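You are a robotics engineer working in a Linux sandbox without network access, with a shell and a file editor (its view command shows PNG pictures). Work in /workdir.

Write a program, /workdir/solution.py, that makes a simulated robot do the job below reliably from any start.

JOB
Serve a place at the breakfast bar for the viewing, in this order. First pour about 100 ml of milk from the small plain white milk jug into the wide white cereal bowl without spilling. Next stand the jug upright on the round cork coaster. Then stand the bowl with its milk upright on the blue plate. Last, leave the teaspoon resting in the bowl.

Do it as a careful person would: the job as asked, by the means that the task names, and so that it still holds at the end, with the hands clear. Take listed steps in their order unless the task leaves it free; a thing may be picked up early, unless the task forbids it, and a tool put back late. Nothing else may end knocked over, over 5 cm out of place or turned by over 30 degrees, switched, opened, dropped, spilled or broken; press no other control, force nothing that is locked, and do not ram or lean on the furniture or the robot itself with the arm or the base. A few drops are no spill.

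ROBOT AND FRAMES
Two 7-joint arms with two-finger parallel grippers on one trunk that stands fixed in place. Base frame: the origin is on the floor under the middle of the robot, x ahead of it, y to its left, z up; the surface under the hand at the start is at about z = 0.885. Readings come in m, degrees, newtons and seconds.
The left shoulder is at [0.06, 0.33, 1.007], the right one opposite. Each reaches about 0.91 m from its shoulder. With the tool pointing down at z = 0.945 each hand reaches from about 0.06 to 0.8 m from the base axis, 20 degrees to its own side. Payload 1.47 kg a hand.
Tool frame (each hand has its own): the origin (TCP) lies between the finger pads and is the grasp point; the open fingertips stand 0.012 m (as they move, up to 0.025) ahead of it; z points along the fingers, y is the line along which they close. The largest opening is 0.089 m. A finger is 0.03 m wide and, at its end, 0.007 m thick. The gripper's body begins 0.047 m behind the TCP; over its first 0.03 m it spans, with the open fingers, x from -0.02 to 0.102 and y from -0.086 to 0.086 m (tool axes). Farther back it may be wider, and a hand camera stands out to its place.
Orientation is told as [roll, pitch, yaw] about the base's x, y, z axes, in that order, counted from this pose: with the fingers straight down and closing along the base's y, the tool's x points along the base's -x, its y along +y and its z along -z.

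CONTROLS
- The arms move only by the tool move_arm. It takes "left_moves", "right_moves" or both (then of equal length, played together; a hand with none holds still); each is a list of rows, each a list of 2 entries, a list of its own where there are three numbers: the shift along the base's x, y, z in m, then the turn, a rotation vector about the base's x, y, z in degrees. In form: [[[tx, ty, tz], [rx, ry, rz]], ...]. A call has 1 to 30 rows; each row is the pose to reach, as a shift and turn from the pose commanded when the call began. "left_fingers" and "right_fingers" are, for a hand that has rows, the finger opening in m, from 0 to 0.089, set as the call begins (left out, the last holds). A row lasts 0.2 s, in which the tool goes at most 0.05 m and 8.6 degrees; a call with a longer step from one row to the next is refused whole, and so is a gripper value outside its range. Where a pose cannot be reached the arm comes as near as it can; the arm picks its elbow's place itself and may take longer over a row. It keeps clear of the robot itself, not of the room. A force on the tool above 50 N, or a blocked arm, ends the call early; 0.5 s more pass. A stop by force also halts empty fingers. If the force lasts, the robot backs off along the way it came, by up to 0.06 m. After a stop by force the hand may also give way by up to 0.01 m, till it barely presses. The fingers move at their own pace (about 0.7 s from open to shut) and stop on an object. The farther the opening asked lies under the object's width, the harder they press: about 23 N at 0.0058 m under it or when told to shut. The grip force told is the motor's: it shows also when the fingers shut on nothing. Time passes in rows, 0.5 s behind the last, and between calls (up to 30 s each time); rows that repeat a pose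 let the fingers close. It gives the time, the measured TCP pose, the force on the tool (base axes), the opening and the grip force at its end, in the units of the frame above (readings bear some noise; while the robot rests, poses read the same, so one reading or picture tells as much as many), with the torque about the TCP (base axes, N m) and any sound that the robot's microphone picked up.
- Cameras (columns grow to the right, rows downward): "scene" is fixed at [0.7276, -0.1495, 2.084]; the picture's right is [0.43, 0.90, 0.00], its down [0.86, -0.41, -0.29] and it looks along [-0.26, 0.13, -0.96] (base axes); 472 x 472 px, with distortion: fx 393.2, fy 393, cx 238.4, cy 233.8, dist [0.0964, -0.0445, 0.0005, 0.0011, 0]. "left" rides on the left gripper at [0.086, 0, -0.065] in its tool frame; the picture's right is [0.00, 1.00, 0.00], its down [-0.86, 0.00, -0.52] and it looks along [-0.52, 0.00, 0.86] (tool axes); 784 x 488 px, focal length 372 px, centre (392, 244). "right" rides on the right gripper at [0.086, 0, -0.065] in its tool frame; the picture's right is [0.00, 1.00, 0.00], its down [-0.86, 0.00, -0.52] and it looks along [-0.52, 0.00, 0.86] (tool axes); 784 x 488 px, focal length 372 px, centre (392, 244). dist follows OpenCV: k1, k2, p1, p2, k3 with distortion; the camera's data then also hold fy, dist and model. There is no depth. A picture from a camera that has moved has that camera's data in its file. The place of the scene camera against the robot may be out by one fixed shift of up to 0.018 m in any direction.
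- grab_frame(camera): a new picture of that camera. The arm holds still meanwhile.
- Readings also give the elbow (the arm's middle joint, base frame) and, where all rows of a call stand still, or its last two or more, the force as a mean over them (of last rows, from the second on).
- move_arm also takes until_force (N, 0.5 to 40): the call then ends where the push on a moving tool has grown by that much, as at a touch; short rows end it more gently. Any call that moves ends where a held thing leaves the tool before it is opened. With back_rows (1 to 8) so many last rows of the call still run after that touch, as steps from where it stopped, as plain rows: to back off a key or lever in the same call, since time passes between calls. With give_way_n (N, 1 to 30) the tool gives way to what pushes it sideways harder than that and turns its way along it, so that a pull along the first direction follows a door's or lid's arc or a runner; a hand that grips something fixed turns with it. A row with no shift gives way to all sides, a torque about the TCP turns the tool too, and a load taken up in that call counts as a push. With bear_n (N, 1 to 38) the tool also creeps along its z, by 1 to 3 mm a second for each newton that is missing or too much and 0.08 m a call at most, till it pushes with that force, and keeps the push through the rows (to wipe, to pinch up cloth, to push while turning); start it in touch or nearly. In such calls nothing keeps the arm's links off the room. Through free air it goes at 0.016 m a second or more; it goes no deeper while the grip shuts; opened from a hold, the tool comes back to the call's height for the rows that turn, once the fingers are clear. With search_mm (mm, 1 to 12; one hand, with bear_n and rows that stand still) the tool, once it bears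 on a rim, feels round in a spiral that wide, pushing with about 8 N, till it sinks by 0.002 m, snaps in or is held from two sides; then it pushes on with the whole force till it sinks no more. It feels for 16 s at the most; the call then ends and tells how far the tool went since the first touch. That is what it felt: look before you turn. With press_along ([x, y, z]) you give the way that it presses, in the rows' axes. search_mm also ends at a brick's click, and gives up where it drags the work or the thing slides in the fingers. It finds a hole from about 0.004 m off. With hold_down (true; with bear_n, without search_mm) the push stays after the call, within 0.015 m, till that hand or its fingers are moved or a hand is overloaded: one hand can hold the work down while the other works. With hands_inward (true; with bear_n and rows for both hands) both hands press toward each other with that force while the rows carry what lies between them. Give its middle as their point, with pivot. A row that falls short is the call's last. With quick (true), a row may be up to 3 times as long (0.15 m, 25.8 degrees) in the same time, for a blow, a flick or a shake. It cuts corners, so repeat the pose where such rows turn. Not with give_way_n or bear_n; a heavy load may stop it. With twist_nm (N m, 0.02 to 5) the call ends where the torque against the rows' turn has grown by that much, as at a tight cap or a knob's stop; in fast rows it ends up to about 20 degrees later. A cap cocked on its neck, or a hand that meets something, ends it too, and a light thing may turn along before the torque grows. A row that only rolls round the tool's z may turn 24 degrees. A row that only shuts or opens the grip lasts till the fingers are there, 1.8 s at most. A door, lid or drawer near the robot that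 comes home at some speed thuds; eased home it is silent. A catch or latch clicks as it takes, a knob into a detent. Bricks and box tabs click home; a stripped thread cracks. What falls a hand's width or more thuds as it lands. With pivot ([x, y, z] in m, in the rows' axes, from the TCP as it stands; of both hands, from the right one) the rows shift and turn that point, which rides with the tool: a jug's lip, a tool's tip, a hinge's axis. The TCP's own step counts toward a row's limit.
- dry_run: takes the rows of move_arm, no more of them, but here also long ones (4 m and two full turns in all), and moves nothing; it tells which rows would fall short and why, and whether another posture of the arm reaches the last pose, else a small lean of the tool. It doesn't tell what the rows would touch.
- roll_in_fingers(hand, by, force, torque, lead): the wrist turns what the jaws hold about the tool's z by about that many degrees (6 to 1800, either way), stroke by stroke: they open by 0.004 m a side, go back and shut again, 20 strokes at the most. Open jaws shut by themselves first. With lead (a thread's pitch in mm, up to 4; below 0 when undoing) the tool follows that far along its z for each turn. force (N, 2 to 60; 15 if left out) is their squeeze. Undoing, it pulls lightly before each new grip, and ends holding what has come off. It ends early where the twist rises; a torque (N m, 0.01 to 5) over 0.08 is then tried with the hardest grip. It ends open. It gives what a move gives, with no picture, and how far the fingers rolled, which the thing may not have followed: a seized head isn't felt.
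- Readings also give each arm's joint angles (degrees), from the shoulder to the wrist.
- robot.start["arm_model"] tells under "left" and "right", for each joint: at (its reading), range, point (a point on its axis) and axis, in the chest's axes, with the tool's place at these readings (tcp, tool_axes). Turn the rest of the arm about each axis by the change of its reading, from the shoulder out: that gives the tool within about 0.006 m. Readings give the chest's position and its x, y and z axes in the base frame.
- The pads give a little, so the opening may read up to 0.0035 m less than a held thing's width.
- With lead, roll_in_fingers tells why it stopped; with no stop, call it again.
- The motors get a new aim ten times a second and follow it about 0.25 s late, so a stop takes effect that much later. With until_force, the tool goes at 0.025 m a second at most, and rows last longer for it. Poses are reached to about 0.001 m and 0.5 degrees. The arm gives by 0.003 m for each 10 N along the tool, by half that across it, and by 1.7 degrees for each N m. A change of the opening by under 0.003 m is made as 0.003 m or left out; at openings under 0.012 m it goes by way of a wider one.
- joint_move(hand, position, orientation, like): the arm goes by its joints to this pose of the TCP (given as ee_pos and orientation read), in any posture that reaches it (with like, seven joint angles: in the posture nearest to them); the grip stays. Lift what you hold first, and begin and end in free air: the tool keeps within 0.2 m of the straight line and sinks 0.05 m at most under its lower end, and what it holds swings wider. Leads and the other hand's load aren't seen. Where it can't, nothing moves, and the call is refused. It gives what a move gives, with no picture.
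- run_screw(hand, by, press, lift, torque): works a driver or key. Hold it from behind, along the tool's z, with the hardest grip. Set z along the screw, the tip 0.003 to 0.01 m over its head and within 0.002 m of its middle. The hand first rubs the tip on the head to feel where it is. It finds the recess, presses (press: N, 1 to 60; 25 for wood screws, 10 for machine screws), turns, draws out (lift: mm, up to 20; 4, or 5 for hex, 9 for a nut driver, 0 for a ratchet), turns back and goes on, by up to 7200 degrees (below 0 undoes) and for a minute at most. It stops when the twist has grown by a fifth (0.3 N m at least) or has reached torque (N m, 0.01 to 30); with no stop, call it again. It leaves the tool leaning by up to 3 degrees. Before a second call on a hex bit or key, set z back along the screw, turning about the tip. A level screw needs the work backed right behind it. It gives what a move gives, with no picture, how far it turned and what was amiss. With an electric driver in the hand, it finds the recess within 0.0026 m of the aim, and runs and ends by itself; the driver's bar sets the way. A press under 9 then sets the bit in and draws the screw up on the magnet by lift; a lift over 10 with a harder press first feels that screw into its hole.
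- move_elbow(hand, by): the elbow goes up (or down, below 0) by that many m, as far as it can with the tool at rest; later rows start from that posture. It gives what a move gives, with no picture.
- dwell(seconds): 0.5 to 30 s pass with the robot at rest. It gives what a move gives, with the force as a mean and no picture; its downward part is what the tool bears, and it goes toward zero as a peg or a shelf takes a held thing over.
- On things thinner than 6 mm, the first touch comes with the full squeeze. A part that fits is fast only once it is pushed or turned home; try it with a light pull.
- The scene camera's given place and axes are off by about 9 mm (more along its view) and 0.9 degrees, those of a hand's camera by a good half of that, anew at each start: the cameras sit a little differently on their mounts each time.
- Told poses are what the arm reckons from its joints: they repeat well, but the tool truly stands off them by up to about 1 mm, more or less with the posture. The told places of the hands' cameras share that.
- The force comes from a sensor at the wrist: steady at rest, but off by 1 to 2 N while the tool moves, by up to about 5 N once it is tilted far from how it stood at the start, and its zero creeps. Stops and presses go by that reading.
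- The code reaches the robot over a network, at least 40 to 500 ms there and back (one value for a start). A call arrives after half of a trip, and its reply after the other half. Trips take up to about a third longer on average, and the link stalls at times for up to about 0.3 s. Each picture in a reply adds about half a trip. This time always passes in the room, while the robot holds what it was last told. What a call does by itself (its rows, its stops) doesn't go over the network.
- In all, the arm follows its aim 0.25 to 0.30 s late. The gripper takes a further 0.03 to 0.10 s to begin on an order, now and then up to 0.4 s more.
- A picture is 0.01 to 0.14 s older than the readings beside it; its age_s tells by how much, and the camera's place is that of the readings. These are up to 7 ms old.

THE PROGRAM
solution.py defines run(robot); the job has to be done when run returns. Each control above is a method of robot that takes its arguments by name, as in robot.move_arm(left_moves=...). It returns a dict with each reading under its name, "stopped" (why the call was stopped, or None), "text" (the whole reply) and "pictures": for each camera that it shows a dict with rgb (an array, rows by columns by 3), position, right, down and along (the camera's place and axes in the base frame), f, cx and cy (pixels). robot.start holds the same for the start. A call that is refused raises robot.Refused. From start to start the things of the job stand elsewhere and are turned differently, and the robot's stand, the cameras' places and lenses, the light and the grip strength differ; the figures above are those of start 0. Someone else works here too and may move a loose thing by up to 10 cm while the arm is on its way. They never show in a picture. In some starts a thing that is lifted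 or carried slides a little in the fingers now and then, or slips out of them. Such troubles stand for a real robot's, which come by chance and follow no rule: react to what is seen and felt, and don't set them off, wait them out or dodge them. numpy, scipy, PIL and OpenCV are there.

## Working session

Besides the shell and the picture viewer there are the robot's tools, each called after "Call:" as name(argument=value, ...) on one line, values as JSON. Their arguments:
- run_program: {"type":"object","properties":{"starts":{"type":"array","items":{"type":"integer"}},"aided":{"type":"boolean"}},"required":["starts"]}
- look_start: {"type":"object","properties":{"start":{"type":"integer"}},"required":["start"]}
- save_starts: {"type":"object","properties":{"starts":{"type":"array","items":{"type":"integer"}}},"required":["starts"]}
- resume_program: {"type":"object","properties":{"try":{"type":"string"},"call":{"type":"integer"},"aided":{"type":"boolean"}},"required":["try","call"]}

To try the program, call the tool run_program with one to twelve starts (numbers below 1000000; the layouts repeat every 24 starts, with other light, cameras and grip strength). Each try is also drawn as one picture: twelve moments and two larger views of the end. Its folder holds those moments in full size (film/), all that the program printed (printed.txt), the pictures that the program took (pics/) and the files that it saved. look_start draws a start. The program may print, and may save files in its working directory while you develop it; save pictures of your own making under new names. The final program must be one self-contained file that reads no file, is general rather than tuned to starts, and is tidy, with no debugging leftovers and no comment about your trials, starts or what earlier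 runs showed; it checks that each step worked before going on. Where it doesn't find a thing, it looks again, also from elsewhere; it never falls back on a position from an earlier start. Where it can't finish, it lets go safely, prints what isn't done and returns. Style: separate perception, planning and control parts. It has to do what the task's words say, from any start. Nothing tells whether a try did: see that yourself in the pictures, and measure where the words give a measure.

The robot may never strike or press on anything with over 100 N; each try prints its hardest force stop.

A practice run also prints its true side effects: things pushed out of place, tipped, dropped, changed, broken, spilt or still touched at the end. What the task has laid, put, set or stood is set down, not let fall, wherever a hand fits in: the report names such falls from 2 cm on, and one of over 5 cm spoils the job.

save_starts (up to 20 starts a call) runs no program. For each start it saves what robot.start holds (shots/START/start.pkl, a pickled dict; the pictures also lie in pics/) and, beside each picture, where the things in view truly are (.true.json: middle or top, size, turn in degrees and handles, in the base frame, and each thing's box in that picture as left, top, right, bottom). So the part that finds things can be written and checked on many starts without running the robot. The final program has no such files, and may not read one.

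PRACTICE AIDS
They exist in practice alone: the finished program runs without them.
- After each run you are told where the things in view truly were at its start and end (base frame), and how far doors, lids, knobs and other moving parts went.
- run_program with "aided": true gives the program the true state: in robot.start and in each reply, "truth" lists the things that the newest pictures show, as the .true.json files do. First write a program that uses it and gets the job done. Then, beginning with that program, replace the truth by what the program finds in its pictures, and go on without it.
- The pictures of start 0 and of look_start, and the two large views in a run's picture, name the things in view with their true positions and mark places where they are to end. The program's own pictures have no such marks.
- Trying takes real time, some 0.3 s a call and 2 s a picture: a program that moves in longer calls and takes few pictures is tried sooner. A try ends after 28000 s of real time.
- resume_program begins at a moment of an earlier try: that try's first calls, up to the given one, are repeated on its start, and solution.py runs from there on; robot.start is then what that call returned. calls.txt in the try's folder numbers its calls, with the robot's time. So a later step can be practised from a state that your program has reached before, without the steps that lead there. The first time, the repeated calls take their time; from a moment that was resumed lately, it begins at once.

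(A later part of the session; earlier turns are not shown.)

```bash
cd /workdir/dev; ls; cat build.sh; wc -l p*.py; cat p4_plan.py
```

```text
build.sh
core.py
ds.py
ex1.py
ex10.py
ex11.py
ex2.py
ex3.py
ex4.py
ex5.py
ex6.py
ex7.py
ex8.py
ex9.py
exlib.py
fingerfit.py
kin.py
mk.sh
model9.py
mos.py
old
old2
old3
old4
old5
old6
old7
old8
old9
p0_head.py
p1_view.py
p2_find.py
p2_old.py.txt
p3_plan.py
p4_plan.py
p5_control.py
p6_job.py
sp2.pkl
sub.py
t_119.py
t_205.py
t_205b.py
t_212.py
t_arm.py
t_arm2.py
t_arm3.py
t_block.py
t_chain.py
t_clut.py
t_dbg.py
t_dbg2.py
t_dbg3.py
t_dbg4.py
t_dbg5.py
t_dbg6.py
t_drop.py
t_fall.py
t_false.py
t_find.py
t_grips.py
t_h.py
t_hand.py
t_held.py
t_held2.py
t_held3.py
t_held4.py
t_held5.py
t_held6.py
t_held7.py
t_held8.py
t_hit.py
t_inb.py
t_j.py
t_lay.py
t_map.py
t_map2.py
t_milk0.py
t_milk1.py
t_milk2.py
t_mk.py
t_mk2.py
t_model.py
t_model2.py
t_mover.py
t_needs.py
t_pl.py
t_plan.py
t_refit.py
t_sc.py
t_scene.py
t_seat.py
t_show.py
t_side.py
t_sp.py
t_sp2.py
t_spf.py
t_stay.py
t_surv.py
t_sv.py
t_w.py
util.py
w_dev.py
#!/bin/bash
# build.sh truth|survey|dev|weigh|final
cd /workdir/dev
cat p0_head.py p1_view.py p2_find.py p3_plan.py p4_plan.py p5_control.py p6_job.py > core.py
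if [ "$1" = final ]; then cp core.py ../solution.py; else
 { cat core.py; echo; echo "USE_TRUTH = $([ $1 = truth -o $1 = survey ] && echo True || echo False)"; echo "SURVEY_ONLY = $([ $1 = survey ] && echo True || echo False)"; echo "WEIGH = $([ $1 = weigh ] && echo True || echo False)"; echo "DUMP = $([ $1 = dump ] && echo True || echo False)"; echo "DROP = $([ $1 = drop ] && echo ${2:-3} || echo 0)"; echo "RESUME = '$([ $1 = resume ] && echo $2)'"; cat w_dev.py; } > ../solution.py; fi
python3 -c "import sys; sys.dont_write_bytecode=True; sys.path.insert(0,'/workdir'); import solution" && wc -l ../solution.py
   246 p0_head.py
   237 p1_view.py
   291 p2_find.py
   137 p3_plan.py
   427 p4_plan.py
   167 p5_control.py
   557 p6_job.py
  2062 total


def ramp(value, easy, hard):
    """0 where a value is easy, rising to 1 where it is hard, and on beyond that."""
    return np.maximum((value - easy) / (hard - easy), 0)


def clearance(balls, radii, posts):
    """Least distance of balls (n, k, 3) from upright posts, given as x, y, radius, top."""
    least = np.full(len(balls), np.inf)
    for x, y, radius, top in posts:
        level = np.maximum(np.hypot(balls[..., 0] - x, balls[..., 1] - y) - radius, 0)
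        least = np.minimum(least, (np.hypot(level, np.maximum(balls[..., 2] - top, 0)) - radii).min(axis=1))
    return least


def roof(places, radius, posts):
    """Height of the highest post within a radius of each place; 0 where there is none."""
    near = np.linalg.norm(places[..., None, :2] - posts[:, :2], axis=-1) < posts[:, 2] + radius
    return (near * posts[:, 3]).max(axis=-1, initial=0)


def floor_under(name, poses, posts, margin):
    """Height of the highest post under or beside a thing at each of some poses."""
    return np.max([roof((poses @ shift(x))[:, :3, 3], radius + margin, posts)
                   for x, radius, _ in POSTS[name]], axis=0)


def least_heights(name, hold, tools, posts, margin):
    """How high each tool pose has to be for the hand and its load to pass over the posts."""
    loads, balls = tools @ inv(hold.grip), moved(tools, HAND_BALLS[:, :3])
    floor = np.maximum(floor_under(name, loads, posts, margin) + LIFT, BAR + hold.style.lift)
    for_hand = roof(balls, 0.03 + margin, posts) + HAND_BALLS[:, 3] + 0.01 - balls[..., 2]
    return tools[:, 2, 3] + np.maximum(floor - loads[:, 2, 3], for_hand.max(axis=1))


def cheapest(costs, count):
    """The indices of the lowest few costs that aren't barred."""
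    order = np.argsort(costs, axis=None)[:count]
    return list(zip(*np.unravel_index(order[costs.flat[order] < BARRED], costs.shape)))


def spread(places, count):
    """A few of the places, far from each other."""
    if len(places) <= count:
        return places
    chosen = [places[np.linalg.norm(places - places.mean(axis=0), axis=1).argmin()]]
    while len(chosen) < count:
        chosen.append(places[np.linalg.norm(places[:, None] - chosen, axis=2).min(axis=1).argmax()])
    return np.array(chosen)


class Layout:
    """What is known of the bar: the job's things, other things, and where it is bare."""

    def __init__(self, poses, clutter, bare):
        self.poses, self.clutter, self.bare = poses, clutter, bare
        self.among = cv2.convexHull(np.array([pose[:2, 3] for pose in poses.values()], np.float32))

    def posts(self, without):
        return np.array([(*moved(pose, np.array([[x, 0, 0]]))[0, :2], radius, pose[2, 3] + top)
                         for name, pose in self.poses.items() if name != without
                         for x, radius, top in POSTS[name]])

    def all_posts(self, without):
        return np.r_[self.posts(without), self.clutter]

    def beyond(self, places):
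        """How far places lie outside the part that is surely on the bar: that among the job's things."""
        return np.array([max(-cv2.pointPolygonTest(self.among, tuple(place), True), 0) for place in places])

    def free_places(self, name):
        """Bare places for a thing."""
        free = roof(self.bare, LOAD_RADIUS + 0.01, self.all_posts(name)) == 0
        return self.bare[free & (self.beyond(self.bare) == 0)]

    def stopovers(self, name, here):
        """The aim to stand a thing on the bare bar: where it stood, near where it is, or farther off."""
        places, last = self.free_places(name), self.poses[name]
        distances = np.linalg.norm(places - here[:2, 3], axis=1)
        places = [*places[np.argsort(distances)[:1]], *spread(places[distances < 0.2], 5), *spread(places, 6)]
        places = np.unique(places + [last[:2, 3]] * int(last[2, 3] < BAR + 0.003), axis=0)
        stops = np.array([standing(place, BAR, heading) for place in places for heading in range(0, 360, 15)])
        efforts = np.array([6 * apart(stop, here) + turned_by(stop, here) / 120 for stop in stops])
        efforts += REGRASP * (floor_under(name, stops, self.all_posts(name), 0.0) > BAR + 0.005)
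        return Aim(stops.reshape(-1, 1, 4, 4), efforts, (BY_HANDLE, BY_NECK, BY_RIM, BY_STEM))

    def ways(self, name, hold, direct):
        """Ways for the tool that take a load round or just over the things in a direct way, with their costs.

        The map makes other things larger than they are, so in need a way may cut through their outskirts.
        """
        bulge = np.sin(np.linspace(0, np.pi, len(direct))).clip(0) ** 0.8
        bows = [(0, 0, height) for height in (0, 0.06, 0.12)]
        bows += [bow for size in (0.05, 0.1, 0.16, 0.23) for bow in ring(size, 0, 8)]
        for bow in bows:
            way = direct.copy()
            way[:, :2, 3] += np.outer(bulge, bow[:2])
            steps = np.linalg.norm(np.diff(way[:, :2, 3], axis=0, prepend=way[:1, :2, 3]), axis=1)
            along, outside = np.cumsum(steps), self.beyond((way @ inv(hold.grip))[:, :2, 3])
            wide, close, bold = (least_heights(name, hold, way, posts, margin) for posts, margin in (
                (self.all_posts(name), MARGIN), (self.all_posts(name), 0.004), (self.posts(name), MARGIN)))
            for least, risk in ((wide, 0), (close, 6), (bold, 12)):
                heights = np.maximum(least, direct[:, 2, 3].min() + bulge * bow[2])
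                heights[[0, -1]] = np.maximum(heights, direct[:, 2, 3])[[0, -1]]
                way[:, 2, 3] = (heights - np.abs(along[:, None] - along)).max(axis=1)
                drop, cutting = (way @ inv(hold.grip))[:, 2, 3] - BAR, way[:, 2, 3] < close - 0.001
                tolls = 1 + (drop / hold.style.lift) ** 2 + 10 * outside + 200 * cutting
                yield way.copy(), risk + steps @ tolls


class Reach:
    """Judges the postures and the ways of one arm."""

    def __init__(self, chain, other_shoulder):
        self.chain = chain
        self.robot = [MAST, (*chain.shoulder[:2], *OWN_COLUMN), (*other_shoulder[:2], *PARKED_ARM)]
        self.shunned = []

    def shun(self, pose, cost):
        """Make a tool pose dearer that the arm has failed to get to."""
        self.shunned.append((pose, cost))

    def strain(self, poses, joints, posts=(), clutter=()):
        """How awkward it is to take each tool pose with each posture."""
        tools, points, axes = self.chain.forward(joints)
        wrist, axes, (low, high) = points[:, 4], self.chain.side * axes, self.chain.limits
        balls = np.concatenate([moved(poses, HAND_BALLS[:, :3]),
                                points[:, 4:5] + FOREARM_BALLS[:, :2] @ axes[:, 4:6],
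                                points[:, 3:4] + ELBOW_BALLS[:, :1] @ axes[:, 3:4]], 1)
        radii = np.r_[HAND_BALLS[:, -1], FOREARM_BALLS[:, -1], ELBOW_BALLS[:, -1]]
        misses = np.linalg.norm((tools - poses) * (0.2, 0.2, 0.2, 1), axis=(1, 2))
        needs = np.array([ramp(misses, 0.002, 0.004),
                          ramp(np.degrees(np.minimum(joints - low, high - joints)).min(axis=1), 30, 4),
                          ramp(np.linalg.norm(wrist - self.chain.shoulder, axis=1), 0.58, 0.647),
                          ramp(clearance(balls, radii, self.robot), 0.06, 0.005),
                          ramp(clearance(balls, radii, [(0, 0, 2, BAR), *posts]), 0.03, 0.003),
                          ramp(clearance(balls, radii, clutter), 0.04, -0.02)])
        cost = (2.5, 2.5, 2.5, 2.5, 2.5, 6) @ np.minimum(needs, 2) ** 3 + BARRED * (needs.max(axis=0) >= 1)
        cost += (joints[:, 2::2] ** 2).sum(axis=1) / 12
        for pose, extra in self.shunned:
            cost += extra * (np.linalg.norm((poses - pose) * (1, 1, 1, 12), axis=(1, 2)) < 0.5)
        return cost

    def course(self, joints, series, posts=(), clutter=()):
        """The cost of going from each posture through each series of tool poses, and the
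        postures at these poses.  Things count at the poses, not on the way between them."""
        joints = np.array(np.broadcast_to(joints, (len(series), 7)))
        worst, travel, postures = np.zeros(len(series)), np.zeros(len(series)), []
        for poses in np.swapaxes(series, 0, 1):
            live = np.flatnonzero(worst < BARRED)
            if len(live):
                moving = joints[live]
                for going, between in self.chain.steps(moving, poses[live]):
                    rows = live[going]
                    travel[rows] += np.linalg.norm(moving[going] - joints[rows], axis=1)
                    joints[rows] = moving[going]
                    worst[rows] = np.maximum(worst[rows], self.strain(between, joints[rows]))
                worst[live] = np.maximum(worst[live], self.strain(poses[live], joints[live], posts, clutter))
            postures.append(joints.copy())
        return worst + 0.15 * travel, np.stack(postures, 1)

    def raised(self, pose, joints, height):
        """A tool pose lifted to a height, and drawn in as far as that needs; and its posture."""
        pulls = np.array([0, 0.015, 0.03, 0.06, 0.1, 0.15, 0.2, -0.05, -0.1])
        coordinates = np.repeat(self.chain.coordinates(pose[None]), len(pulls), 0)
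        coordinates[:, 0] -= pulls
        coordinates[:, 2] += max(height - pose[2, 3], 0)
        poses = self.chain.poses_at(coordinates)
        ends = self.chain.reached(joints, poses)
        best = (self.strain(poses, ends) + 20 * np.abs(pulls)).argmin()
        return poses[best], ends[best]

    def overlook(self, pose, height):
        """A tool pose at a height from which the hand's camera looks down on a thing; and its posture."""
        offset = (pose[:3, 3] - self.chain.shoulder)[:2]
        close = np.clip((0.5 - np.linalg.norm(offset)) / 0.2, 0, 1)
        over = standing(pose[:2, 3], height, bearing(offset))
        tool = over @ shift(0.05 * (close - 1)) @ aimed(0, 54 + 22 * close)
        return self.raised(tool, self.chain.postures(tool[None])[0], height)

    def low_way(self, name, layout, hold, start, series):
        """Tool poses that take a load to the first of a series and leave the arm in a
        posture to go on through the others; and the strain of all that."""
        ways, costs = zip(*layout.ways(name, hold, self.chain.arc(start, series[0])(np.linspace(0, 1, 33))))
        obstacles, marks = (layout.posts(name), layout.clutter), np.array(ways)[:, ::2]
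        level = marks[:, 0, 2, 3] < start[2, 3] + 0.005
        marks[level, 0] = marks[level, 1]  # where the arm already is doesn't count
        strains, postures = self.course(hold.joints, marks, *obstacles)
        strains += self.course(postures[:, -1], np.array([series] * len(ways)), *obstacles)[0]
        best = (strains + costs).argmin()
        return [*ways[best], series[0]], strains[best]


class Planner:
    """Chooses the arm, the grip and the goal for a thing, by running through what the arm would do."""

    def __init__(self, reaches, layout, kind):
        self.reaches, self.layout, self.kind = reaches, layout, kind
        self.obstacles = layout.posts(kind.name), layout.clutter

    def holds(self, poses, styles, count):
        """For each of some poses of the thing, the easiest few holds in which each arm takes it there."""
        styles, grips, dislikes = zip(*(grip for grip in self.kind.grips if grip[0] in styles))
        grasps = (poses[:, None] @ np.array(grips)).reshape(-1, 4, 4)
        series = np.concatenate([np.stack([grasps @ shift(z=-FAR_LOOK), grasps], 1)] * len(Chain.SEEDS))
        found = [[] for _ in poses]
        for hand, reach in self.reaches.items():
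            entries = reach.chain.entries(series[:len(grasps), 0])
            costs, postures = reach.course(entries, series, *self.obstacles)
            costs = costs.reshape(-1, len(poses), len(grips)) + dislikes
            postures = postures.reshape(*costs.shape, 2, 7)
            for at, holds in enumerate(found):
                holds.extend(Hold(hand, styles[k], grips[k], *postures[seed, at, k], costs[seed, at, k])
                             for seed, k in cheapest(costs[:, at], count))
        return found

    def costs(self, holds, aim):
        """The whole cost of each hold (rows) with each goal of an aim (columns)."""
        costs = np.full((len(holds), len(aim.goals)), BARRED)
        arrivals = np.zeros((*costs.shape, 7))
        for hand, reach in self.reaches.items():
            rows = [row for row, hold in enumerate(holds) if hold.hand == hand and hold.style in aim.styles]
            if rows:
                series = np.concatenate([tool_series(aim.goals, holds[row].grip, aim.target) for row in rows])
                if not aim.afterwards:  # the hand has to draw back
                    series = np.concatenate([series, series[:, -1:] @ shift(z=-NEAR_LOOK - 0.02)], 1)
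                joints = np.repeat([holds[row].joints for row in rows], len(aim.goals), 0)
                course, postures = reach.course(joints, series, *self.obstacles)
                costs[rows] = course.reshape(len(rows), -1) + aim.costs + [[holds[row].cost] for row in rows]
                arrivals[rows] = postures[:, 0].reshape(len(rows), -1, 7)
        if aim.afterwards:
            chosen = cheapest(costs, 16)
            onward = [holds[row]._replace(joints=arrivals[row, column], cost=0.0) for row, column in chosen]
            costs += DEAD_END
            for index, later in zip(chosen, self.costs(onward, aim.afterwards).min(axis=1)):
                costs[index] += min(later - DEAD_END, 0)
        return costs

    def direct(self, aim, here, held=None):
        """The cheapest way to bring the thing straight to a goal."""
        holds = held or self.holds(here[None], aim.styles, 16)[0]
        costs = self.costs(holds, aim)
        return next((Handling(costs[row, column], holds[row], goal=aim.goals[column])
                     for row, column in cheapest(costs, 1)), Handling(BARRED))

    def indirect(self, aim, here, held=None):
        """The cheapest way to bring the thing to a goal by setting it down once for a new hold."""
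        stopovers = self.layout.stopovers(self.kind.name, here)
        holds = held or self.holds(here[None], stopovers.styles, 12)[0]
        costs = self.costs(holds, stopovers)
        firsts = [Handling(costs[:, stop].min() + REGRASP, holds[costs[:, stop].argmin()],
                           stopover=stopovers.goals[stop, 0])
                  for stop, in cheapest(costs.min(axis=0, initial=BARRED), 100)]
        if not firsts:
            return Handling(BARRED)
        seconds = self.holds(np.array([first.stopover for first in firsts]), aim.styles, 3)
        pairs = [(first, hold._replace(cost=hold.cost + first.cost))
                 for first, holds in zip(firsts, seconds) for hold in holds]
        costs = self.costs([hold for _, hold in pairs], aim)
        return next((pairs[row][0]._replace(cost=costs[row, column]) for row, column in cheapest(costs, 1)),
                    Handling(BARRED))

    def resting_place(self, here, held):
        """The easiest way to put the thing down on the bare bar, be it ever so hard."""
        stopovers = self.layout.stopovers(self.kind.name, here)
        costs = self.costs(held, stopovers)
        row, column = np.unravel_index(costs.argmin(), costs.shape)
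        return Handling(costs.min(), held[row], stopover=stopovers.goals[column, 0])

    def handling(self, aim, here, held=None):
        """The hold to take the thing with, and either its goal or where to set it down for a new hold."""
        direct = self.direct(aim, here, held)
        if direct.cost < (3.5 if aim.afterwards else 2.5) * REGRASP:
            return direct
        return min(direct, self.indirect(aim, here, held), key=lambda handling: handling.cost)


def place_for_bowl(reaches, layout, jug):
    """Where to bring the empty bowl, if the jug can hardly be poured where it stands; else None."""
    here = layout.poses["bowl"]
    places = [standing(place, BAR) for place in spread(layout.free_places("bowl"), 6)]
    least, best = BARRED, None
    for plan, choice, enough in ((Planner.direct, [None], 3.5), (Planner.direct, places, 3.5),
                                 (Planner.indirect, [None], 4.5), (Planner.indirect, places[:4], 0)):
        for place in choice:
            poses = {**layout.poses, "bowl": here if place is None else place}
            other = Layout(poses, layout.clutter, layout.bare)
            cost = plan(Planner(reaches, other, jug), aim_to_pour(other), layout.poses["jug"]).cost
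            cost += 0 if place is None else REGRASP + 3 * apart(place, here)
            if cost < least:
                least, best = cost, place
        if least < enough * REGRASP:
            break
    return best


def tool_series(goals, grip, target=None):
    """The tool's poses for one or many series of a thing's poses, led by one to look at a target from."""
    series = goals @ grip
    return series if target is None else np.concatenate([viewing(series[..., :1, :, :], target), series], -3)


def is_near(pose, other):
    return apart(pose, other) < 0.015 and abs(wrapped(heading_of(pose) - heading_of(other))) < 12


def parking_pose(chain):
    return shift(*chain.shoulder + (0.02, 0.35 * chain.side, 0.24)) @ aimed(90 * chain.side, 80)


def survey_poses(chain, side_step):
    """Poses from which a hand looks down on the far and on the near part of its half of the bar."""
    return [shift(0.6, 0.18 * chain.side + side_step / 2, SURVEY_HEIGHT) @ aimed(0, 54),
            shift(0.32, 0.3 * chain.side + side_step, SURVEY_HEIGHT + 0.01) @ aimed(0, 69)]


def pitched(tools, least):
    """Tool poses that point down by some least angle; turned for that about a level axis
    through the origin."""
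    stack = tools.reshape(-1, 4, 4).copy()
    level = about_z(bearing(stack[:, :3, 2])).apply((0, 1, 0))
    more = np.maximum(least - dip_of(stack), 0)
    stack[:, :3] = Rotation.from_rotvec(level * more[:, None], degrees=True).as_matrix() @ stack[:, :3]
    return stack.reshape(tools.shape)


def viewing(tools, point):
    """Tool poses, pitched and shifted so that the hand's camera sees a point past the fingers and the jug."""
    tools = pitched(tools, VIEW_PITCH)
    sight = tools[..., :3, :3] @ SIGHT
    camera = point + sight * (VIEW_HEIGHT - point[2]) / sight[..., 2:]
    tools[..., :3, 3] = camera - tools[..., :3, :3] @ CAMERA
    return tools


def handle_grip(heading, pitch):
    return shift(-0.0665, 0, 0.062) @ aimed(heading, pitch) @ shift(z=-0.004)


def jug_grips():
    """From the side, one finger through the handle, on which the jug stays if the grip gives.

    Where no arm reaches that, the jug is first turned or fetched by its neck.
    """
    grips = [(BY_HANDLE, handle_grip(side, pitch), cost)
             for side in (90, -90) for pitch, cost in ((18, 0.0), (24, 0.6), (12, 0.3))]
    for side, skew in box((0, 180), (0, 20, -20, 40, -40), [0])[:, :2]:
        for pitch, cost in ((43, 0.5), (33, 1.0), (20, 2.0)):
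            grip = turn("z", side + skew) @ shift(-0.009, 0, 0.099) @ aimed(0, pitch)
            grips.append((BY_NECK, grip, cost + (skew / 30) ** 2))
    return grips


def bowl_grips():
    """A pinch on the rim, along the wall."""
    return [(BY_RIM, turn("z", side) @ shift(0.0735, 0, 0.0615) @ turn("y", 20) @ aimed(facing, 90), 0.0)
            for side in range(0, 360, 20) for facing in (-90, 90)]


def spoon_grips(place):
    """Across the handle from above, at a place along the spoon, leaning where the reach needs it."""
    grips = []
    for facing, along, across in box((180, 0), (0, -15, 15, -30, 30, -42, 42), (0, -10, 10, -20, 20)):
        tool = turn("y", along) @ turn("x", across) @ aimed(facing, 90)
        lowest = np.abs(tool[2, :2]) @ (0.015, 0.022)  # from the fingertips' middle to their corner
        cost = (along / 25) ** 2 + (across / 8) ** 2 + 0.5 * (facing == 0)
        ahead = 0.03 * max(tool[0, 2], 0)  # keeps that corner where the handle stands high
        grips.append((BY_STEM, shift(place + ahead, 0, lowest) @ tool @ shift(z=-0.0245), cost))
    return grips


def pouring(bowl, heading, tilt):
    """Pose of the jug at a tilt, its lip as low over the bowl as its belly lets it be."""
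    behind, height = (np.interp(tilt, (0, 30, 55, 90), values)
                      for values in ((0.05, 0.035, 0.022, 0.02), (0.125, 0.1, 0.058, 0.04)))
    return (standing(bowl[:2, 3], bowl[2, 3] + BOWL_HEIGHT + height, heading) @ shift(-behind)
            @ turn("y", tilt) @ shift(-0.036, 0, -JUG_HEIGHT))


def tilt_for(rest):
    """The tilt at which so many ml stay in the jug."""
    return np.interp(-rest, np.negative(JUG_HOLDS), JUG_TILTS)


def aim_at(base, height, style, slack=0.0):
    """Poses just over and on the middle of a base and, at a cost, a little off it."""
    offsets = np.r_[[[0, 0, 0]], ring(slack, 0, 4 if slack else 0)]
    goals = np.array([standing(base[:2, 3] + offset[:2], base[2, 3] + height, heading)
                      for offset in offsets for heading in range(0, 360, 15)])
    return Aim(np.stack([shift(z=LIFT) @ goals, goals], 1), np.repeat(2.0 * offsets.any(axis=1), 24), [style])


def aim_to_pour(layout):
    bowl = layout.poses["bowl"]
    goals = np.array([[pouring(bowl, heading, tilt) for tilt in (0, 30, 60, 90)]
                      for heading in range(0, 360, 15)])
    return Aim(goals, np.zeros(len(goals)), [BY_HANDLE], bowl[:3, 3] + (0, 0, 0.03), aim_at_coaster(layout))


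def aim_at_coaster(layout):
    coaster = layout.poses["coaster"]
    return aim_at(coaster, COASTER_HEIGHT, BY_HANDLE, 0.012)._replace(target=coaster[:3, 3])


def aim_at_plate(layout):
    return aim_at(layout.poses["plate"], PLATE_WELL, BY_RIM)


def aim_into_bowl(layout):
    """The spoon beside the plates and facing the bowl, unless it is already nearer; level and just
    over the bowl; then resting in it."""
    bowl, spoon = layout.poses["bowl"], layout.poses["spoon"]
    askew = np.arange(-180, 180, 15)
    headings = bearing((bowl - spoon)[:2, 3]) + askew
    heads = np.array([standing(bowl[:2, 3], bowl[2, 3], heading) for heading in headings])
    goals = [heads @ shift(-0.03, 0, BOWL_HEIGHT + LIFT), [resting_in(bowl, heading) for heading in headings]]
    if apart(spoon, bowl) > MAT_RIM + 0.03:
        goals.insert(0, heads @ shift(-MAT_RIM - 0.08, 0, BAR + 0.025 - bowl[2, 3]))
    return Aim(np.stack(goals, 1), np.abs(askew) / 20, [BY_STEM])


def lookouts(layout):
    """Two places, side by side, over which the spoon comes in above the plates."""
    bowl = layout.poses["bowl"]
    way = standing(bowl[:2, 3], BAR, bearing((layout.poses["spoon"] - bowl)[:2, 3]))
    return [way @ shift(0.14, side) for side in (-0.06, 0.06)]
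```

```bash
cd /workdir/dev; cat p6_job.py
```

```text
# =============================================================================
# The job
# =============================================================================

MILK = 100.0  # ml to pour
MILK_WEIGHT = 0.0101  # N a ml
LARGEST_TIP = 90.0  # ml to pour between two looks
LOOSE_HANDLE, ASKEW = 0.0125, 25.0  # the fingers' gap, and the jug's angle to them, that bar a pour
STREAK = 0.06  # least contrast of the spoon's handle in the bowl
CENTRED = 0.024  # how far from the middle of its base a thing may stand
MOST_ROUNDS, MOST_SETBACKS = 24, 12  # for each step
MOST_DIPS = 3  # attempts to take the spoon up from the bowl

# A thing to take: its outline, or None to take it by feel alone; its grips; and how far beyond
# a grip the fingers go to feel for the ground.
Kind = namedtuple("Kind", "name outline grips beyond")
JUG = Kind("jug", JUG_OUTLINE, jug_grips(), 0.0)
BOWL = Kind("bowl", BOWL_OUTLINE, bowl_grips(), 0.0)
SPOON = Kind("spoon", SPOON_OUTLINE, spoon_grips(-0.013), 0.006)
FALLEN_SPOON = SPOON._replace(outline=None, beyond=0.012)  # any way up, on any ground
SUNKEN_SPOON = Kind("spoon", None, spoon_grips(-0.006), 0.007)  # fallen into the bowl
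Backdrop = namedtuple("Backdrop", "arm pose posture view")


class Load:
    """A thing in a hand."""

    def __init__(self, kind, arm, hold, seat):
        self.kind, self.arm, self.hold = kind, arm, hold
        self.seat = seat  # the tool's pose in the thing's frame, as last seen
        self.planned, self.pitch = seat, dip_of(seat)  # the seat and the hand's pitch in the last plan
        self.seen = True  # whether the last look showed how it sits

    @property
    def pose(self):
        return self.arm.pose @ inv(self.seat)

    def grip(self, pivot=0.0):
        """The seat to move by.  Where the thing has swung so that the hand would lie flatter
        than planned, it is let lean instead, about a point at some height over its foot."""
        return shift(z=pivot) @ pitched(shift(z=-pivot) @ self.seat, self.pitch)

    def holds(self):
        """The holds to plan with: the thing as nearly upright as can be or, at a cost, leaning."""
        grips = [pitched(self.seat, pitch) for pitch in LOW_PITCHES]
        now = self.hold._replace(joints=self.arm.joints)
        return [now._replace(grip=grip, cost=(turned_by(grip, grips[0]) / 6) ** 2) for grip in grips]

    def adopt(self, hold):
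        self.planned, self.pitch = self.seat, dip_of(hold.grip)

    def has_slid(self):
        return turned_by(self.seat, self.planned) > 5

    def is_firm(self):
        return self.hold.style.gaps[0] < self.arm.gap < self.hold.style.gaps[1]

    def can_pour(self):
        return self.seen and self.arm.gap > LOOSE_HANDLE and abs(self.seat[0, 1]) > np.cos(np.radians(ASKEW))

    def is_there(self):
        return self.arm.gap > self.hold.style.gaps[0] / 3

    def feel(self):
        if not self.is_there():
            raise Setback(f"the {self.kind.name} isn't in the fingers")


class Server:
    """Does the job in rounds.  A round of a step looks, plans and acts, and tells whether the
    step is done; it ends early where things turn out otherwise than it was planned for."""

    def __init__(self, robot):
        self.robot = robot
        left, right = Chain(robot.start, "left"), Chain(robot.start, "right")
        self.reaches = {"left": Reach(left, right.shoulder), "right": Reach(right, left.shoulder)}
        self.arms = {hand: Arm(robot, hand, reach) for hand, reach in self.reaches.items()}
        self.layout = self.load = None
        self.side_steps = itertools.cycle((0.0, 0.15, -0.15))  # each survey looks from other places
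        self.parked = set()
        self.rest = JUG_HOLDS[0]  # the most milk that can still be in the jug
        self.poured = 0.0
        self.released = set()  # the things that have been in a hand
        self.backdrops = []  # how the plates look without the spoon
        self.dips = 0  # how often the spoon was found lying in the bowl

    # --- Moving an empty hand ---

    def park(self, arm):
        if arm not in self.parked:
            arm.go_to(parking_pose(arm.chain))
            self.parked.add(arm)

    def travel(self, arm, goal, posture=None):
        """Bring an empty, open hand to a pose, the other arm out of its way."""
        for other in self.arms.values():
            if other is not arm:
                self.park(other)
        self.parked.discard(arm)
        arm.rise()
        arm.fingers(OPEN)
        arm.go_to(goal, posture)

    def arm_for(self, pose):
        """The arm whose shoulder is nearest to a place."""
        return min(self.arms.values(), key=lambda arm: apart(pose, shift(*arm.chain.shoulder)))

    # --- Looking ---

    def overlook(self, arm, pose, height=LOFT):
        """A view from an empty hand high over a place."""
        self.travel(arm, *arm.reach.overlook(pose, height))
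        return self.look(arm)

    def search(self, name, views):
        """A thing's pose, or None.  Unless some views show it surely, a hand looks at
        each place where they or the scene camera seem to show it."""
        finder, hints = FINDERS[name], find_anywhere(views, name)
        if best_of(hints).score > finder.anywhere:
            return best_of(hints).pose
        for arm in self.arms.values():
            self.park(arm)
        hints += find_anywhere([View(self.robot.grab_frame(camera="scene")["pictures"]["scene"])], name)
        confirmed = []
        for place, score in hints:
            if score > finder.nearby - 0.1:
                view = self.overlook(self.arm_for(place), place, SURVEY_HEIGHT)
                sighting = finder.find(view, place, SEARCH)
                if sighting.score > finder.anywhere:
                    return sighting.pose
                if sighting.score > finder.nearby and apart(sighting.pose, place) < 0.03:
                    confirmed.append(sighting)
        return best_of(confirmed).pose

    def survey(self, names=tuple(FINDERS)):
        """Find things, and whatever else is on the bar; from more places while one is missing."""
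        views, poses = [], dict(self.layout.poses if self.layout else {})
        for side_step in itertools.islice(self.side_steps, 3):
            known = len(views)
            for arm in self.arms.values():
                for pose in survey_poses(arm.chain, side_step):
                    self.travel(arm, pose)
                    views.append(arm.view())
            poses.update({name: self.search(name, views[known:]) for name in names})
            names = [name for name in names if poses[name] is None]
            if not names:
                self.layout = Layout(poses, *map_bar(views, poses))
                return True
        raise Setback("can't find the " + " and the ".join(names))

    def look(self, arm):
        """A view from a hand, with what it holds left out; notes how the jug sits in the fingers."""
        view, load = arm.view(), self.load
        if load and load.hold.style is BY_HANDLE:
            pose = find_held_jug(view, load.pose, arm.pose)
            load.seen = pose is not None
            if load.seen and (turned_by(pose, load.pose) > 2.5 or distance(pose, load.pose) > 0.003):
                load.seat = inv(pose) @ arm.pose
        if load:
            view.hide(moved(load.pose, HULLS[load.kind.name]))
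        return view

    def look_from_above(self, arm, name):
        """A view of a thing's last place from higher up."""
        if not self.load:
            return self.overlook(arm, self.layout.poses[name])
        arm.glide(arm.reach.raised(arm.pose, arm.joints, arm.pose[2, 3] + 0.08)[0], speed=LIFTING_SPEED)
        return self.look(arm)

    def spot(self, view, name, leniency=0.0):
        """Note where a view shows a thing near its last place; tells whether it does."""
        pose = find_near(view, name, self.layout.poses[name], leniency)
        if pose is not None:
            self.layout.poses[name] = pose
        return pose is not None

    def locate(self, arm, name):
        """Find a thing from where the hand is, or else from higher up.

        Gives the view if the thing, and what the hand holds, are as they were planned for; else None.
        """
        last, view = self.layout.poses[name], self.look(arm)
        if self.spot(view, name):
            stayed = is_near(self.layout.poses[name], last) and not (self.load and self.load.has_slid())
            return view if stayed else None
        if not self.spot(self.look_from_above(arm, name), name):
            raise OutOfSight(name)
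        return None

    def rests_on(self, arm, name, base):
        """Whether a thing that the hand has let go of stands on the middle of its base."""
        poses, view = self.layout.poses, self.look(arm)
        if not self.spot(view, name):
            view = self.look_from_above(arm, name)
            if not self.spot(view, name):
                raise OutOfSight(name)
        view.hide(moved(poses[name], HULLS[name]), margin=2)
        self.spot(view, base)
        return apart(poses[name], poses[base]) < CENTRED

    # --- Taking, carrying and setting down ---

    def close_in(self, arm, kind, hold):
        """Go the last of the way to a grasp by eye and by touch; False if the thing has shifted."""
        poses = self.layout.poses
        if not self.locate(arm, kind.name):
            return False
        arm.grope_to(poses[kind.name] @ hold.grip @ shift(z=-NEAR_LOOK))
        if not self.locate(arm, kind.name):
            return False
        grasp = poses[kind.name] @ hold.grip
        arm.fingers(hold.style.opening)
        arm.glide(grasp @ shift(z=0.005 - NEAR_LOOK))
        for back in (NEAR_LOOK / 2, -kind.beyond):
            touched = arm.glide(grasp @ shift(z=-back), until_force=3.0)
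            blocked = touched and distance(arm.pose, grasp) > 0.008
            if blocked or find_close_up(arm.view(), kind.outline, poses[kind.name]) is None:
                arm.reach.shun(grasp, 2)
                arm.glide(shift(z=-0.004) @ grasp @ shift(z=-NEAR_LOOK), speed=LIFTING_SPEED)
                return False
        if touched:
            arm.glide(shift(z=0.002) @ arm.pose)
        return True

    def pick(self, kind, hold):
        """Take a thing up; False if it stands otherwise than the hold was chosen for."""
        arm, poses = self.arms[hold.hand], self.layout.poses
        grasp = poses[kind.name] @ hold.grip
        arm.purpose = [grasp]
        self.travel(arm, grasp @ shift(z=-FAR_LOOK), hold.entry)
        if kind.outline is None:
            for opening in (hold.style.opening, hold.style.gaps[1]):
                arm.fingers(opening)
                if arm.glide(grasp @ shift(z=kind.beyond), until_force=3.0):
                    arm.glide(shift(z=0.0015) @ arm.pose)
        elif not self.close_in(arm, kind, hold):
            return False
        arm.fingers(0.0)
        self.load = Load(kind, arm, hold, inv(poses[kind.name]) @ arm.pose)
        if not self.load.is_firm():
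            arm.reach.shun(arm.pose, 2)
            self.let_go(poses[kind.name])
            return False
        arm.glide(shift(z=hold.style.lift) @ arm.pose, speed=LIFTING_SPEED)
        self.load.feel()
        return True

    def take(self, kind, aim):
        """Work toward having a thing in a hold that serves an aim; gives the goal once that is so."""
        if self.load and self.load.kind.name != kind.name:
            self.put_aside()
        planner = Planner(self.reaches, self.layout, kind)
        if self.load:
            handling = planner.handling(aim, self.load.pose, self.load.holds())
        else:
            handling = planner.handling(aim, self.layout.poses[kind.name])
        if handling.hold is None:
            raise OutOfSight(kind.name, "can't be handled from where it seems to be")
        if self.load:
            self.load.adopt(handling.hold)
        elif not self.pick(kind, handling.hold):
            return None
        if handling.stopover is not None:
            self.stand_at(handling.stopover)
        return handling.goal

    def carry(self, goal, target=None, insist=False):
        """Bring the load to the first pose of a goal, or to where a target shows on the way there:
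        level, gently, and nowhere higher than it has to be."""
        load, arm = self.load, self.load.arm
        hold = load.hold._replace(grip=load.grip(), joints=arm.joints)
        series = tool_series(np.array(goal), hold.grip, target)
        arm.purpose = series[-1:]
        if apart(arm.pose, series[0]) > 0.02 or turned_by(arm.pose, series[0]) > 15:
            way, strain = arm.reach.low_way(load.kind.name, self.layout, hold, arm.pose, series)
            if strain >= BARRED and not insist:
                arm.fail_at(series[0], "no way there")
            arm.glide(*way, speed=CARRYING_SPEED)
        elif not np.allclose(series[0], arm.pose, atol=0.001):
            arm.glide(series[0], speed=LIFTING_SPEED)
        load.feel()

    def set_down(self, pose, force=3.0):
        """Lower the load from just over a pose until it stands, then let go and draw back."""
        load, arm = self.load, self.load.arm
        end = pose @ load.grip()
        for _ in range(4):  # a touch that comes early has to be felt twice
            before = arm.pose
            if not arm.glide(shift(z=-0.015) @ end, until_force=force):
                arm.glide(shift(z=LIFT) @ end)
                raise Setback(f"nothing bears the {load.kind.name}")
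            if min(arm.pose[2, 3] - end[2, 3], before[2, 3] - arm.pose[2, 3]) < 0.004:
                break
        self.let_go(pose)

    def stand_at(self, pose, insist=False):
        """Stand the load at a pose; False, and still held, if it has slid on the way."""
        goal = [shift(z=self.load.hold.style.lift) @ pose, pose]
        self.carry(goal, insist=insist)
        if self.load.hold.style is BY_HANDLE:
            self.look(self.load.arm)
            if self.load.has_slid():
                return False
            self.carry(goal)
        self.set_down(pose)
        return True

    def unhook(self, arm):
        """Draw the finger out of the standing jug's handle, and again if the jug comes along."""
        poses = self.layout.poses
        tool = inv(poses["jug"]) @ arm.pose
        grip = handle_grip(bearing(tool[:3, 2]), dip_of(tool))
        for lower in (0.003, 0.005, 0.001):
            arm.ease_to(poses["jug"] @ grip)
            seen = find_close_up(arm.view(), JUG_OUTLINE, poses["jug"])
            if seen is not None:
                poses["jug"] = seen
                arm.ease_to(seen @ grip)
            arm.ease_to(shift(z=-lower) @ poses["jug"] @ grip @ shift(z=-0.03))
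            if find_close_up(arm.view(), JUG_OUTLINE, poses["jug"]) is not None:
                return

    def let_go(self, pose):
        """Open the fingers and draw back from the load, which is taken to lie at a pose."""
        load, arm = self.load, self.load.arm
        hooked = load.hold.style is BY_HANDLE and load.is_there()
        arm.fingers(load.hold.style.opening)
        self.layout.poses[load.kind.name], self.load, arm.purpose = pose, None, []
        self.released.add(load.kind.name)
        if hooked:
            self.unhook(arm)
        arm.ease_to(arm.pose @ shift(z=-NEAR_LOOK), speed=0.1)
        arm.fingers(OPEN)
        arm.glide(arm.reach.raised(arm.pose @ shift(z=-0.03), arm.joints, arm.pose[2, 3] + 0.06)[0])

    def put_aside(self):
        """Stand what is held, if anything, on the bare place that is easiest for its arm."""
        for _ in range(MOST_SETBACKS):
            if self.load is None:
                return
            planner = Planner(self.reaches, self.layout, self.load.kind)
            handling = planner.resting_place(self.load.pose, self.load.holds())
            self.load.adopt(handling.hold)
            self.stand_at(handling.stopover, insist=True)
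        raise Setback(f"the {self.load.kind.name} keeps sliding")

    # --- The steps ---

    def tip(self, heading, end, rate):
        """Tilt the jug about its lip, over the bowl, at a mean rate a second."""
        load, bowl = self.load, self.layout.poses["bowl"]
        grip, tilts = load.grip(JUG_HEIGHT), np.arange(-30, 121, 10)
        leaning = [pitch_of(turn("y", tilt) @ grip @ inv(load.seat)) for tilt in tilts]  # the true tilts
        start, end = np.interp((pitch_of(load.pose), end), leaning, tilts)
        count = int(np.clip(abs(end - start) / rate / ROW_TIME, 6, MOST_ROWS))
        poses = [pouring(bowl, heading, tilt) for tilt in start + (end - start) * eased(count)] @ grip
        gap = load.arm.gap
        if end > start:
            load.arm.check_reach(poses)
        load.arm.follow(poses)
        load.feel()
        if abs(load.arm.gap - gap) > 0.0002:  # the jug has sagged in the fingers
            self.look(load.arm)
        self.rest = min(self.rest, np.interp(pitch_of(load.pose), JUG_TILTS, JUG_HOLDS))

    def pour_out(self, goal, amount):
        """Tip the jug so far that no more than some ml can run out, and back; False if it has slid before."""
        arm, heading = self.load.arm, heading_of(goal[0])
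        brim, tilt = tilt_for(self.rest), tilt_for(self.rest - amount)
        self.carry(goal)
        before = arm.weight()
        self.look(arm)
        if self.load.has_slid() or not self.load.can_pour():
            return False
        self.tip(heading, min(brim, tilt - 6), 18)
        for stage in (tilt - 5, tilt):
            self.tip(heading, stage, 6)
        self.robot.dwell(seconds=2.0)
        self.tip(heading, 0, 18)
        self.poured += max(before - arm.weight(), 0) / MILK_WEIGHT
        return True

    def fill_bowl(self, goal, target):
        """Tip the jug further each time and measure in between; False where a new plan is needed."""
        while True:
            self.carry(goal, target)
            view = self.locate(self.load.arm, "bowl")
            if view is None:
                return False
            self.poured = milk_in(view, self.layout.poses["bowl"]) or self.poured
            empty = self.rest < JUG_HOLDS[-1] + 5
            if self.poured > MILK - (15 if empty else 8):
                return True
            if empty:
                raise Setback(f"the jug gives no more than {self.poured:.0f} ml")
            if not self.load.can_pour():
                self.put_aside()
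                return False
            if not self.pour_out(goal, min(MILK - self.poured, LARGEST_TIP)):
                return False

    def pour(self):
        """Pour the milk, after bringing the bowl within the jug's reach if it isn't."""
        place = None if self.load else place_for_bowl(self.reaches, self.layout, JUG)
        if place is not None:
            goal = self.take(BOWL, aim_at(place, 0.0, BY_RIM))
            if goal is not None:
                self.stand_at(goal[-1])
            return False
        aim = aim_to_pour(self.layout)
        goal = self.take(JUG, aim)
        return goal is not None and self.fill_bowl(goal, aim.target)

    def stand_on(self, kind, base, aim):
        """Stand a thing on the middle of a base."""
        goal, planned = self.take(kind, aim), self.layout.poses[base]
        if goal is None:
            return False
        arm = self.load.arm
        self.carry(goal, aim.target)
        return bool(self.locate(arm, base)
                    and self.stand_at(shift(*(self.layout.poses[base] - planned)[:2, 3]) @ goal[-1])
                    and self.rests_on(arm, kind.name, base))

    def stand_jug(self):
        return self.stand_on(JUG, "coaster", aim_at_coaster(self.layout))

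    def stand_bowl(self):
        return self.stand_on(BOWL, "plate", aim_at_plate(self.layout))

    def note_backdrops(self):
        """Look over the plates, so that the spoon can be told from them should it fall there."""
        arm, self.backdrops = self.arm_for(self.layout.poses["spoon"]), []
        for place in lookouts(self.layout):
            pose, posture = arm.reach.overlook(place, LOFT)
            self.travel(arm, pose, posture)
            view = arm.view()
            view.hide(moved(self.layout.poses["spoon"], HULLS["spoon"]), margin=15)
            self.backdrops.append(Backdrop(arm, pose, posture, view))
        return True

    def spot_among_plates(self):
        """Note where the spoon has fallen beside the bowl, if it has; tells whether."""
        poses, views = self.layout.poses, []
        for arm, pose, posture, earlier in self.backdrops:
            self.travel(arm, pose, posture)
            views.append(arm.view().without(earlier))
        pose = find_fallen_spoon(views, poses["spoon"])
        if pose is None or apart(pose, poses["bowl"]) < BOWL_RIM:
            return False
        poses["spoon"] = pose
        return True

    def spot_in_bowl(self, arm):
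        """Note how the spoon rests in the bowl, if it does; tells whether."""
        poses, view = self.layout.poses, self.look_from_above(arm, "bowl")
        if not self.spot(view, "bowl"):
            raise OutOfSight("bowl")
        sighting = find_spoon_in(view, poses["bowl"])
        if sighting.score > STREAK:
            poses["spoon"] = sighting.pose
        return sighting.score > STREAK

    def find_lost_spoon(self):
        """Find the spoon that has left the hand; gives the kind of thing that it now is to take."""
        poses = self.layout.poses
        if apart(poses["spoon"], poses["bowl"]) < MAT_RIM + 0.1:
            if self.spot_among_plates():
                return FALLEN_SPOON
            if self.spot_in_bowl(self.arm_for(poses["bowl"])):
                return SUNKEN_SPOON
        view = self.look_from_above(self.arm_for(poses["spoon"]), "spoon")
        if not self.spot(view, "spoon", leniency=0.05):  # it may have rolled over
            raise OutOfSight("spoon")
        return FALLEN_SPOON

    def leave_spoon(self):
        """Lay the spoon in the bowl; if it has fallen in, take it up and lay it down properly."""
        kind = self.find_lost_spoon() if "spoon" in self.released and not self.load else SPOON
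        if kind is SUNKEN_SPOON:
            self.dips += 1
            if self.dips > MOST_DIPS:
                return True
        goal = self.take(kind, aim_into_bowl(self.layout))
        if goal is None:
            return False
        arm = self.load.arm
        if kind is not SUNKEN_SPOON:
            for leg in range(len(goal) - 1):
                self.carry(goal[leg:])
            if find_close_up(self.look(arm), BOWL_OUTLINE, self.layout.poses["bowl"]) is None:
                if not self.locate(arm, "bowl"):
                    return False
        arm.glide(shift(z=0.015) @ goal[-1] @ self.load.grip())
        self.load.feel()
        self.set_down(goal[-1], force=1.5)
        return self.spot_in_bowl(arm)

    def withdraw(self):
        """Put down what is still held, and take both hands clear."""
        self.put_aside()
        for arm in self.arms.values():
            self.park(arm)
        return True

    # --- Setbacks ---

    def recover(self, setback):
        """Come to a state from which a round can begin."""
        load = self.load
        if load:
            load.arm.weight()
            if not load.is_there():
                self.let_go(upright(load.pose, BAR))
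            elif tilt_of(load.pose) > VIEW_PITCH + 3:
                load.arm.glide(upright(load.pose, load.pose[2, 3] + 0.03) @ load.grip())
        if isinstance(setback, OutOfSight):
            self.put_aside()
            self.survey([setback.name])

    def attempt(self, step):
        """Go through rounds of a step until it is done; tells whether it is."""
        setback, count = None, 0
        for _ in range(MOST_ROUNDS):
            try:
                if setback:
                    self.recover(setback)
                    setback = None
                if step():
                    return True
            except (Setback, self.robot.Refused) as error:
                setback, count = error, count + 1
                print(f"Setback: {error}")
                if count == MOST_SETBACKS:
                    break
        return False


def run(robot):
    """Do the steps in their order, take the hands clear and tell what is done."""
    server = Server(robot)
    steps = [("find the things on the bar", server.survey),
             ("pour the milk into the bowl", server.pour),
             ("stand the jug on the coaster", server.stand_jug),
             ("stand the bowl on the plate", server.stand_bowl),
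             ("look over the plates", server.note_backdrops),
             ("leave the spoon in the bowl", server.leave_spoon)]
    while steps and server.attempt(steps[0][1]):
        steps.pop(0)
    if not server.attempt(server.withdraw):
        print("Not done: take the hands clear")
    for text, _ in steps:
        print(f"Not done: {text}")
    if not steps:
        print(f"Done, with about {server.poured:.0f} ml of milk in the bowl")
```

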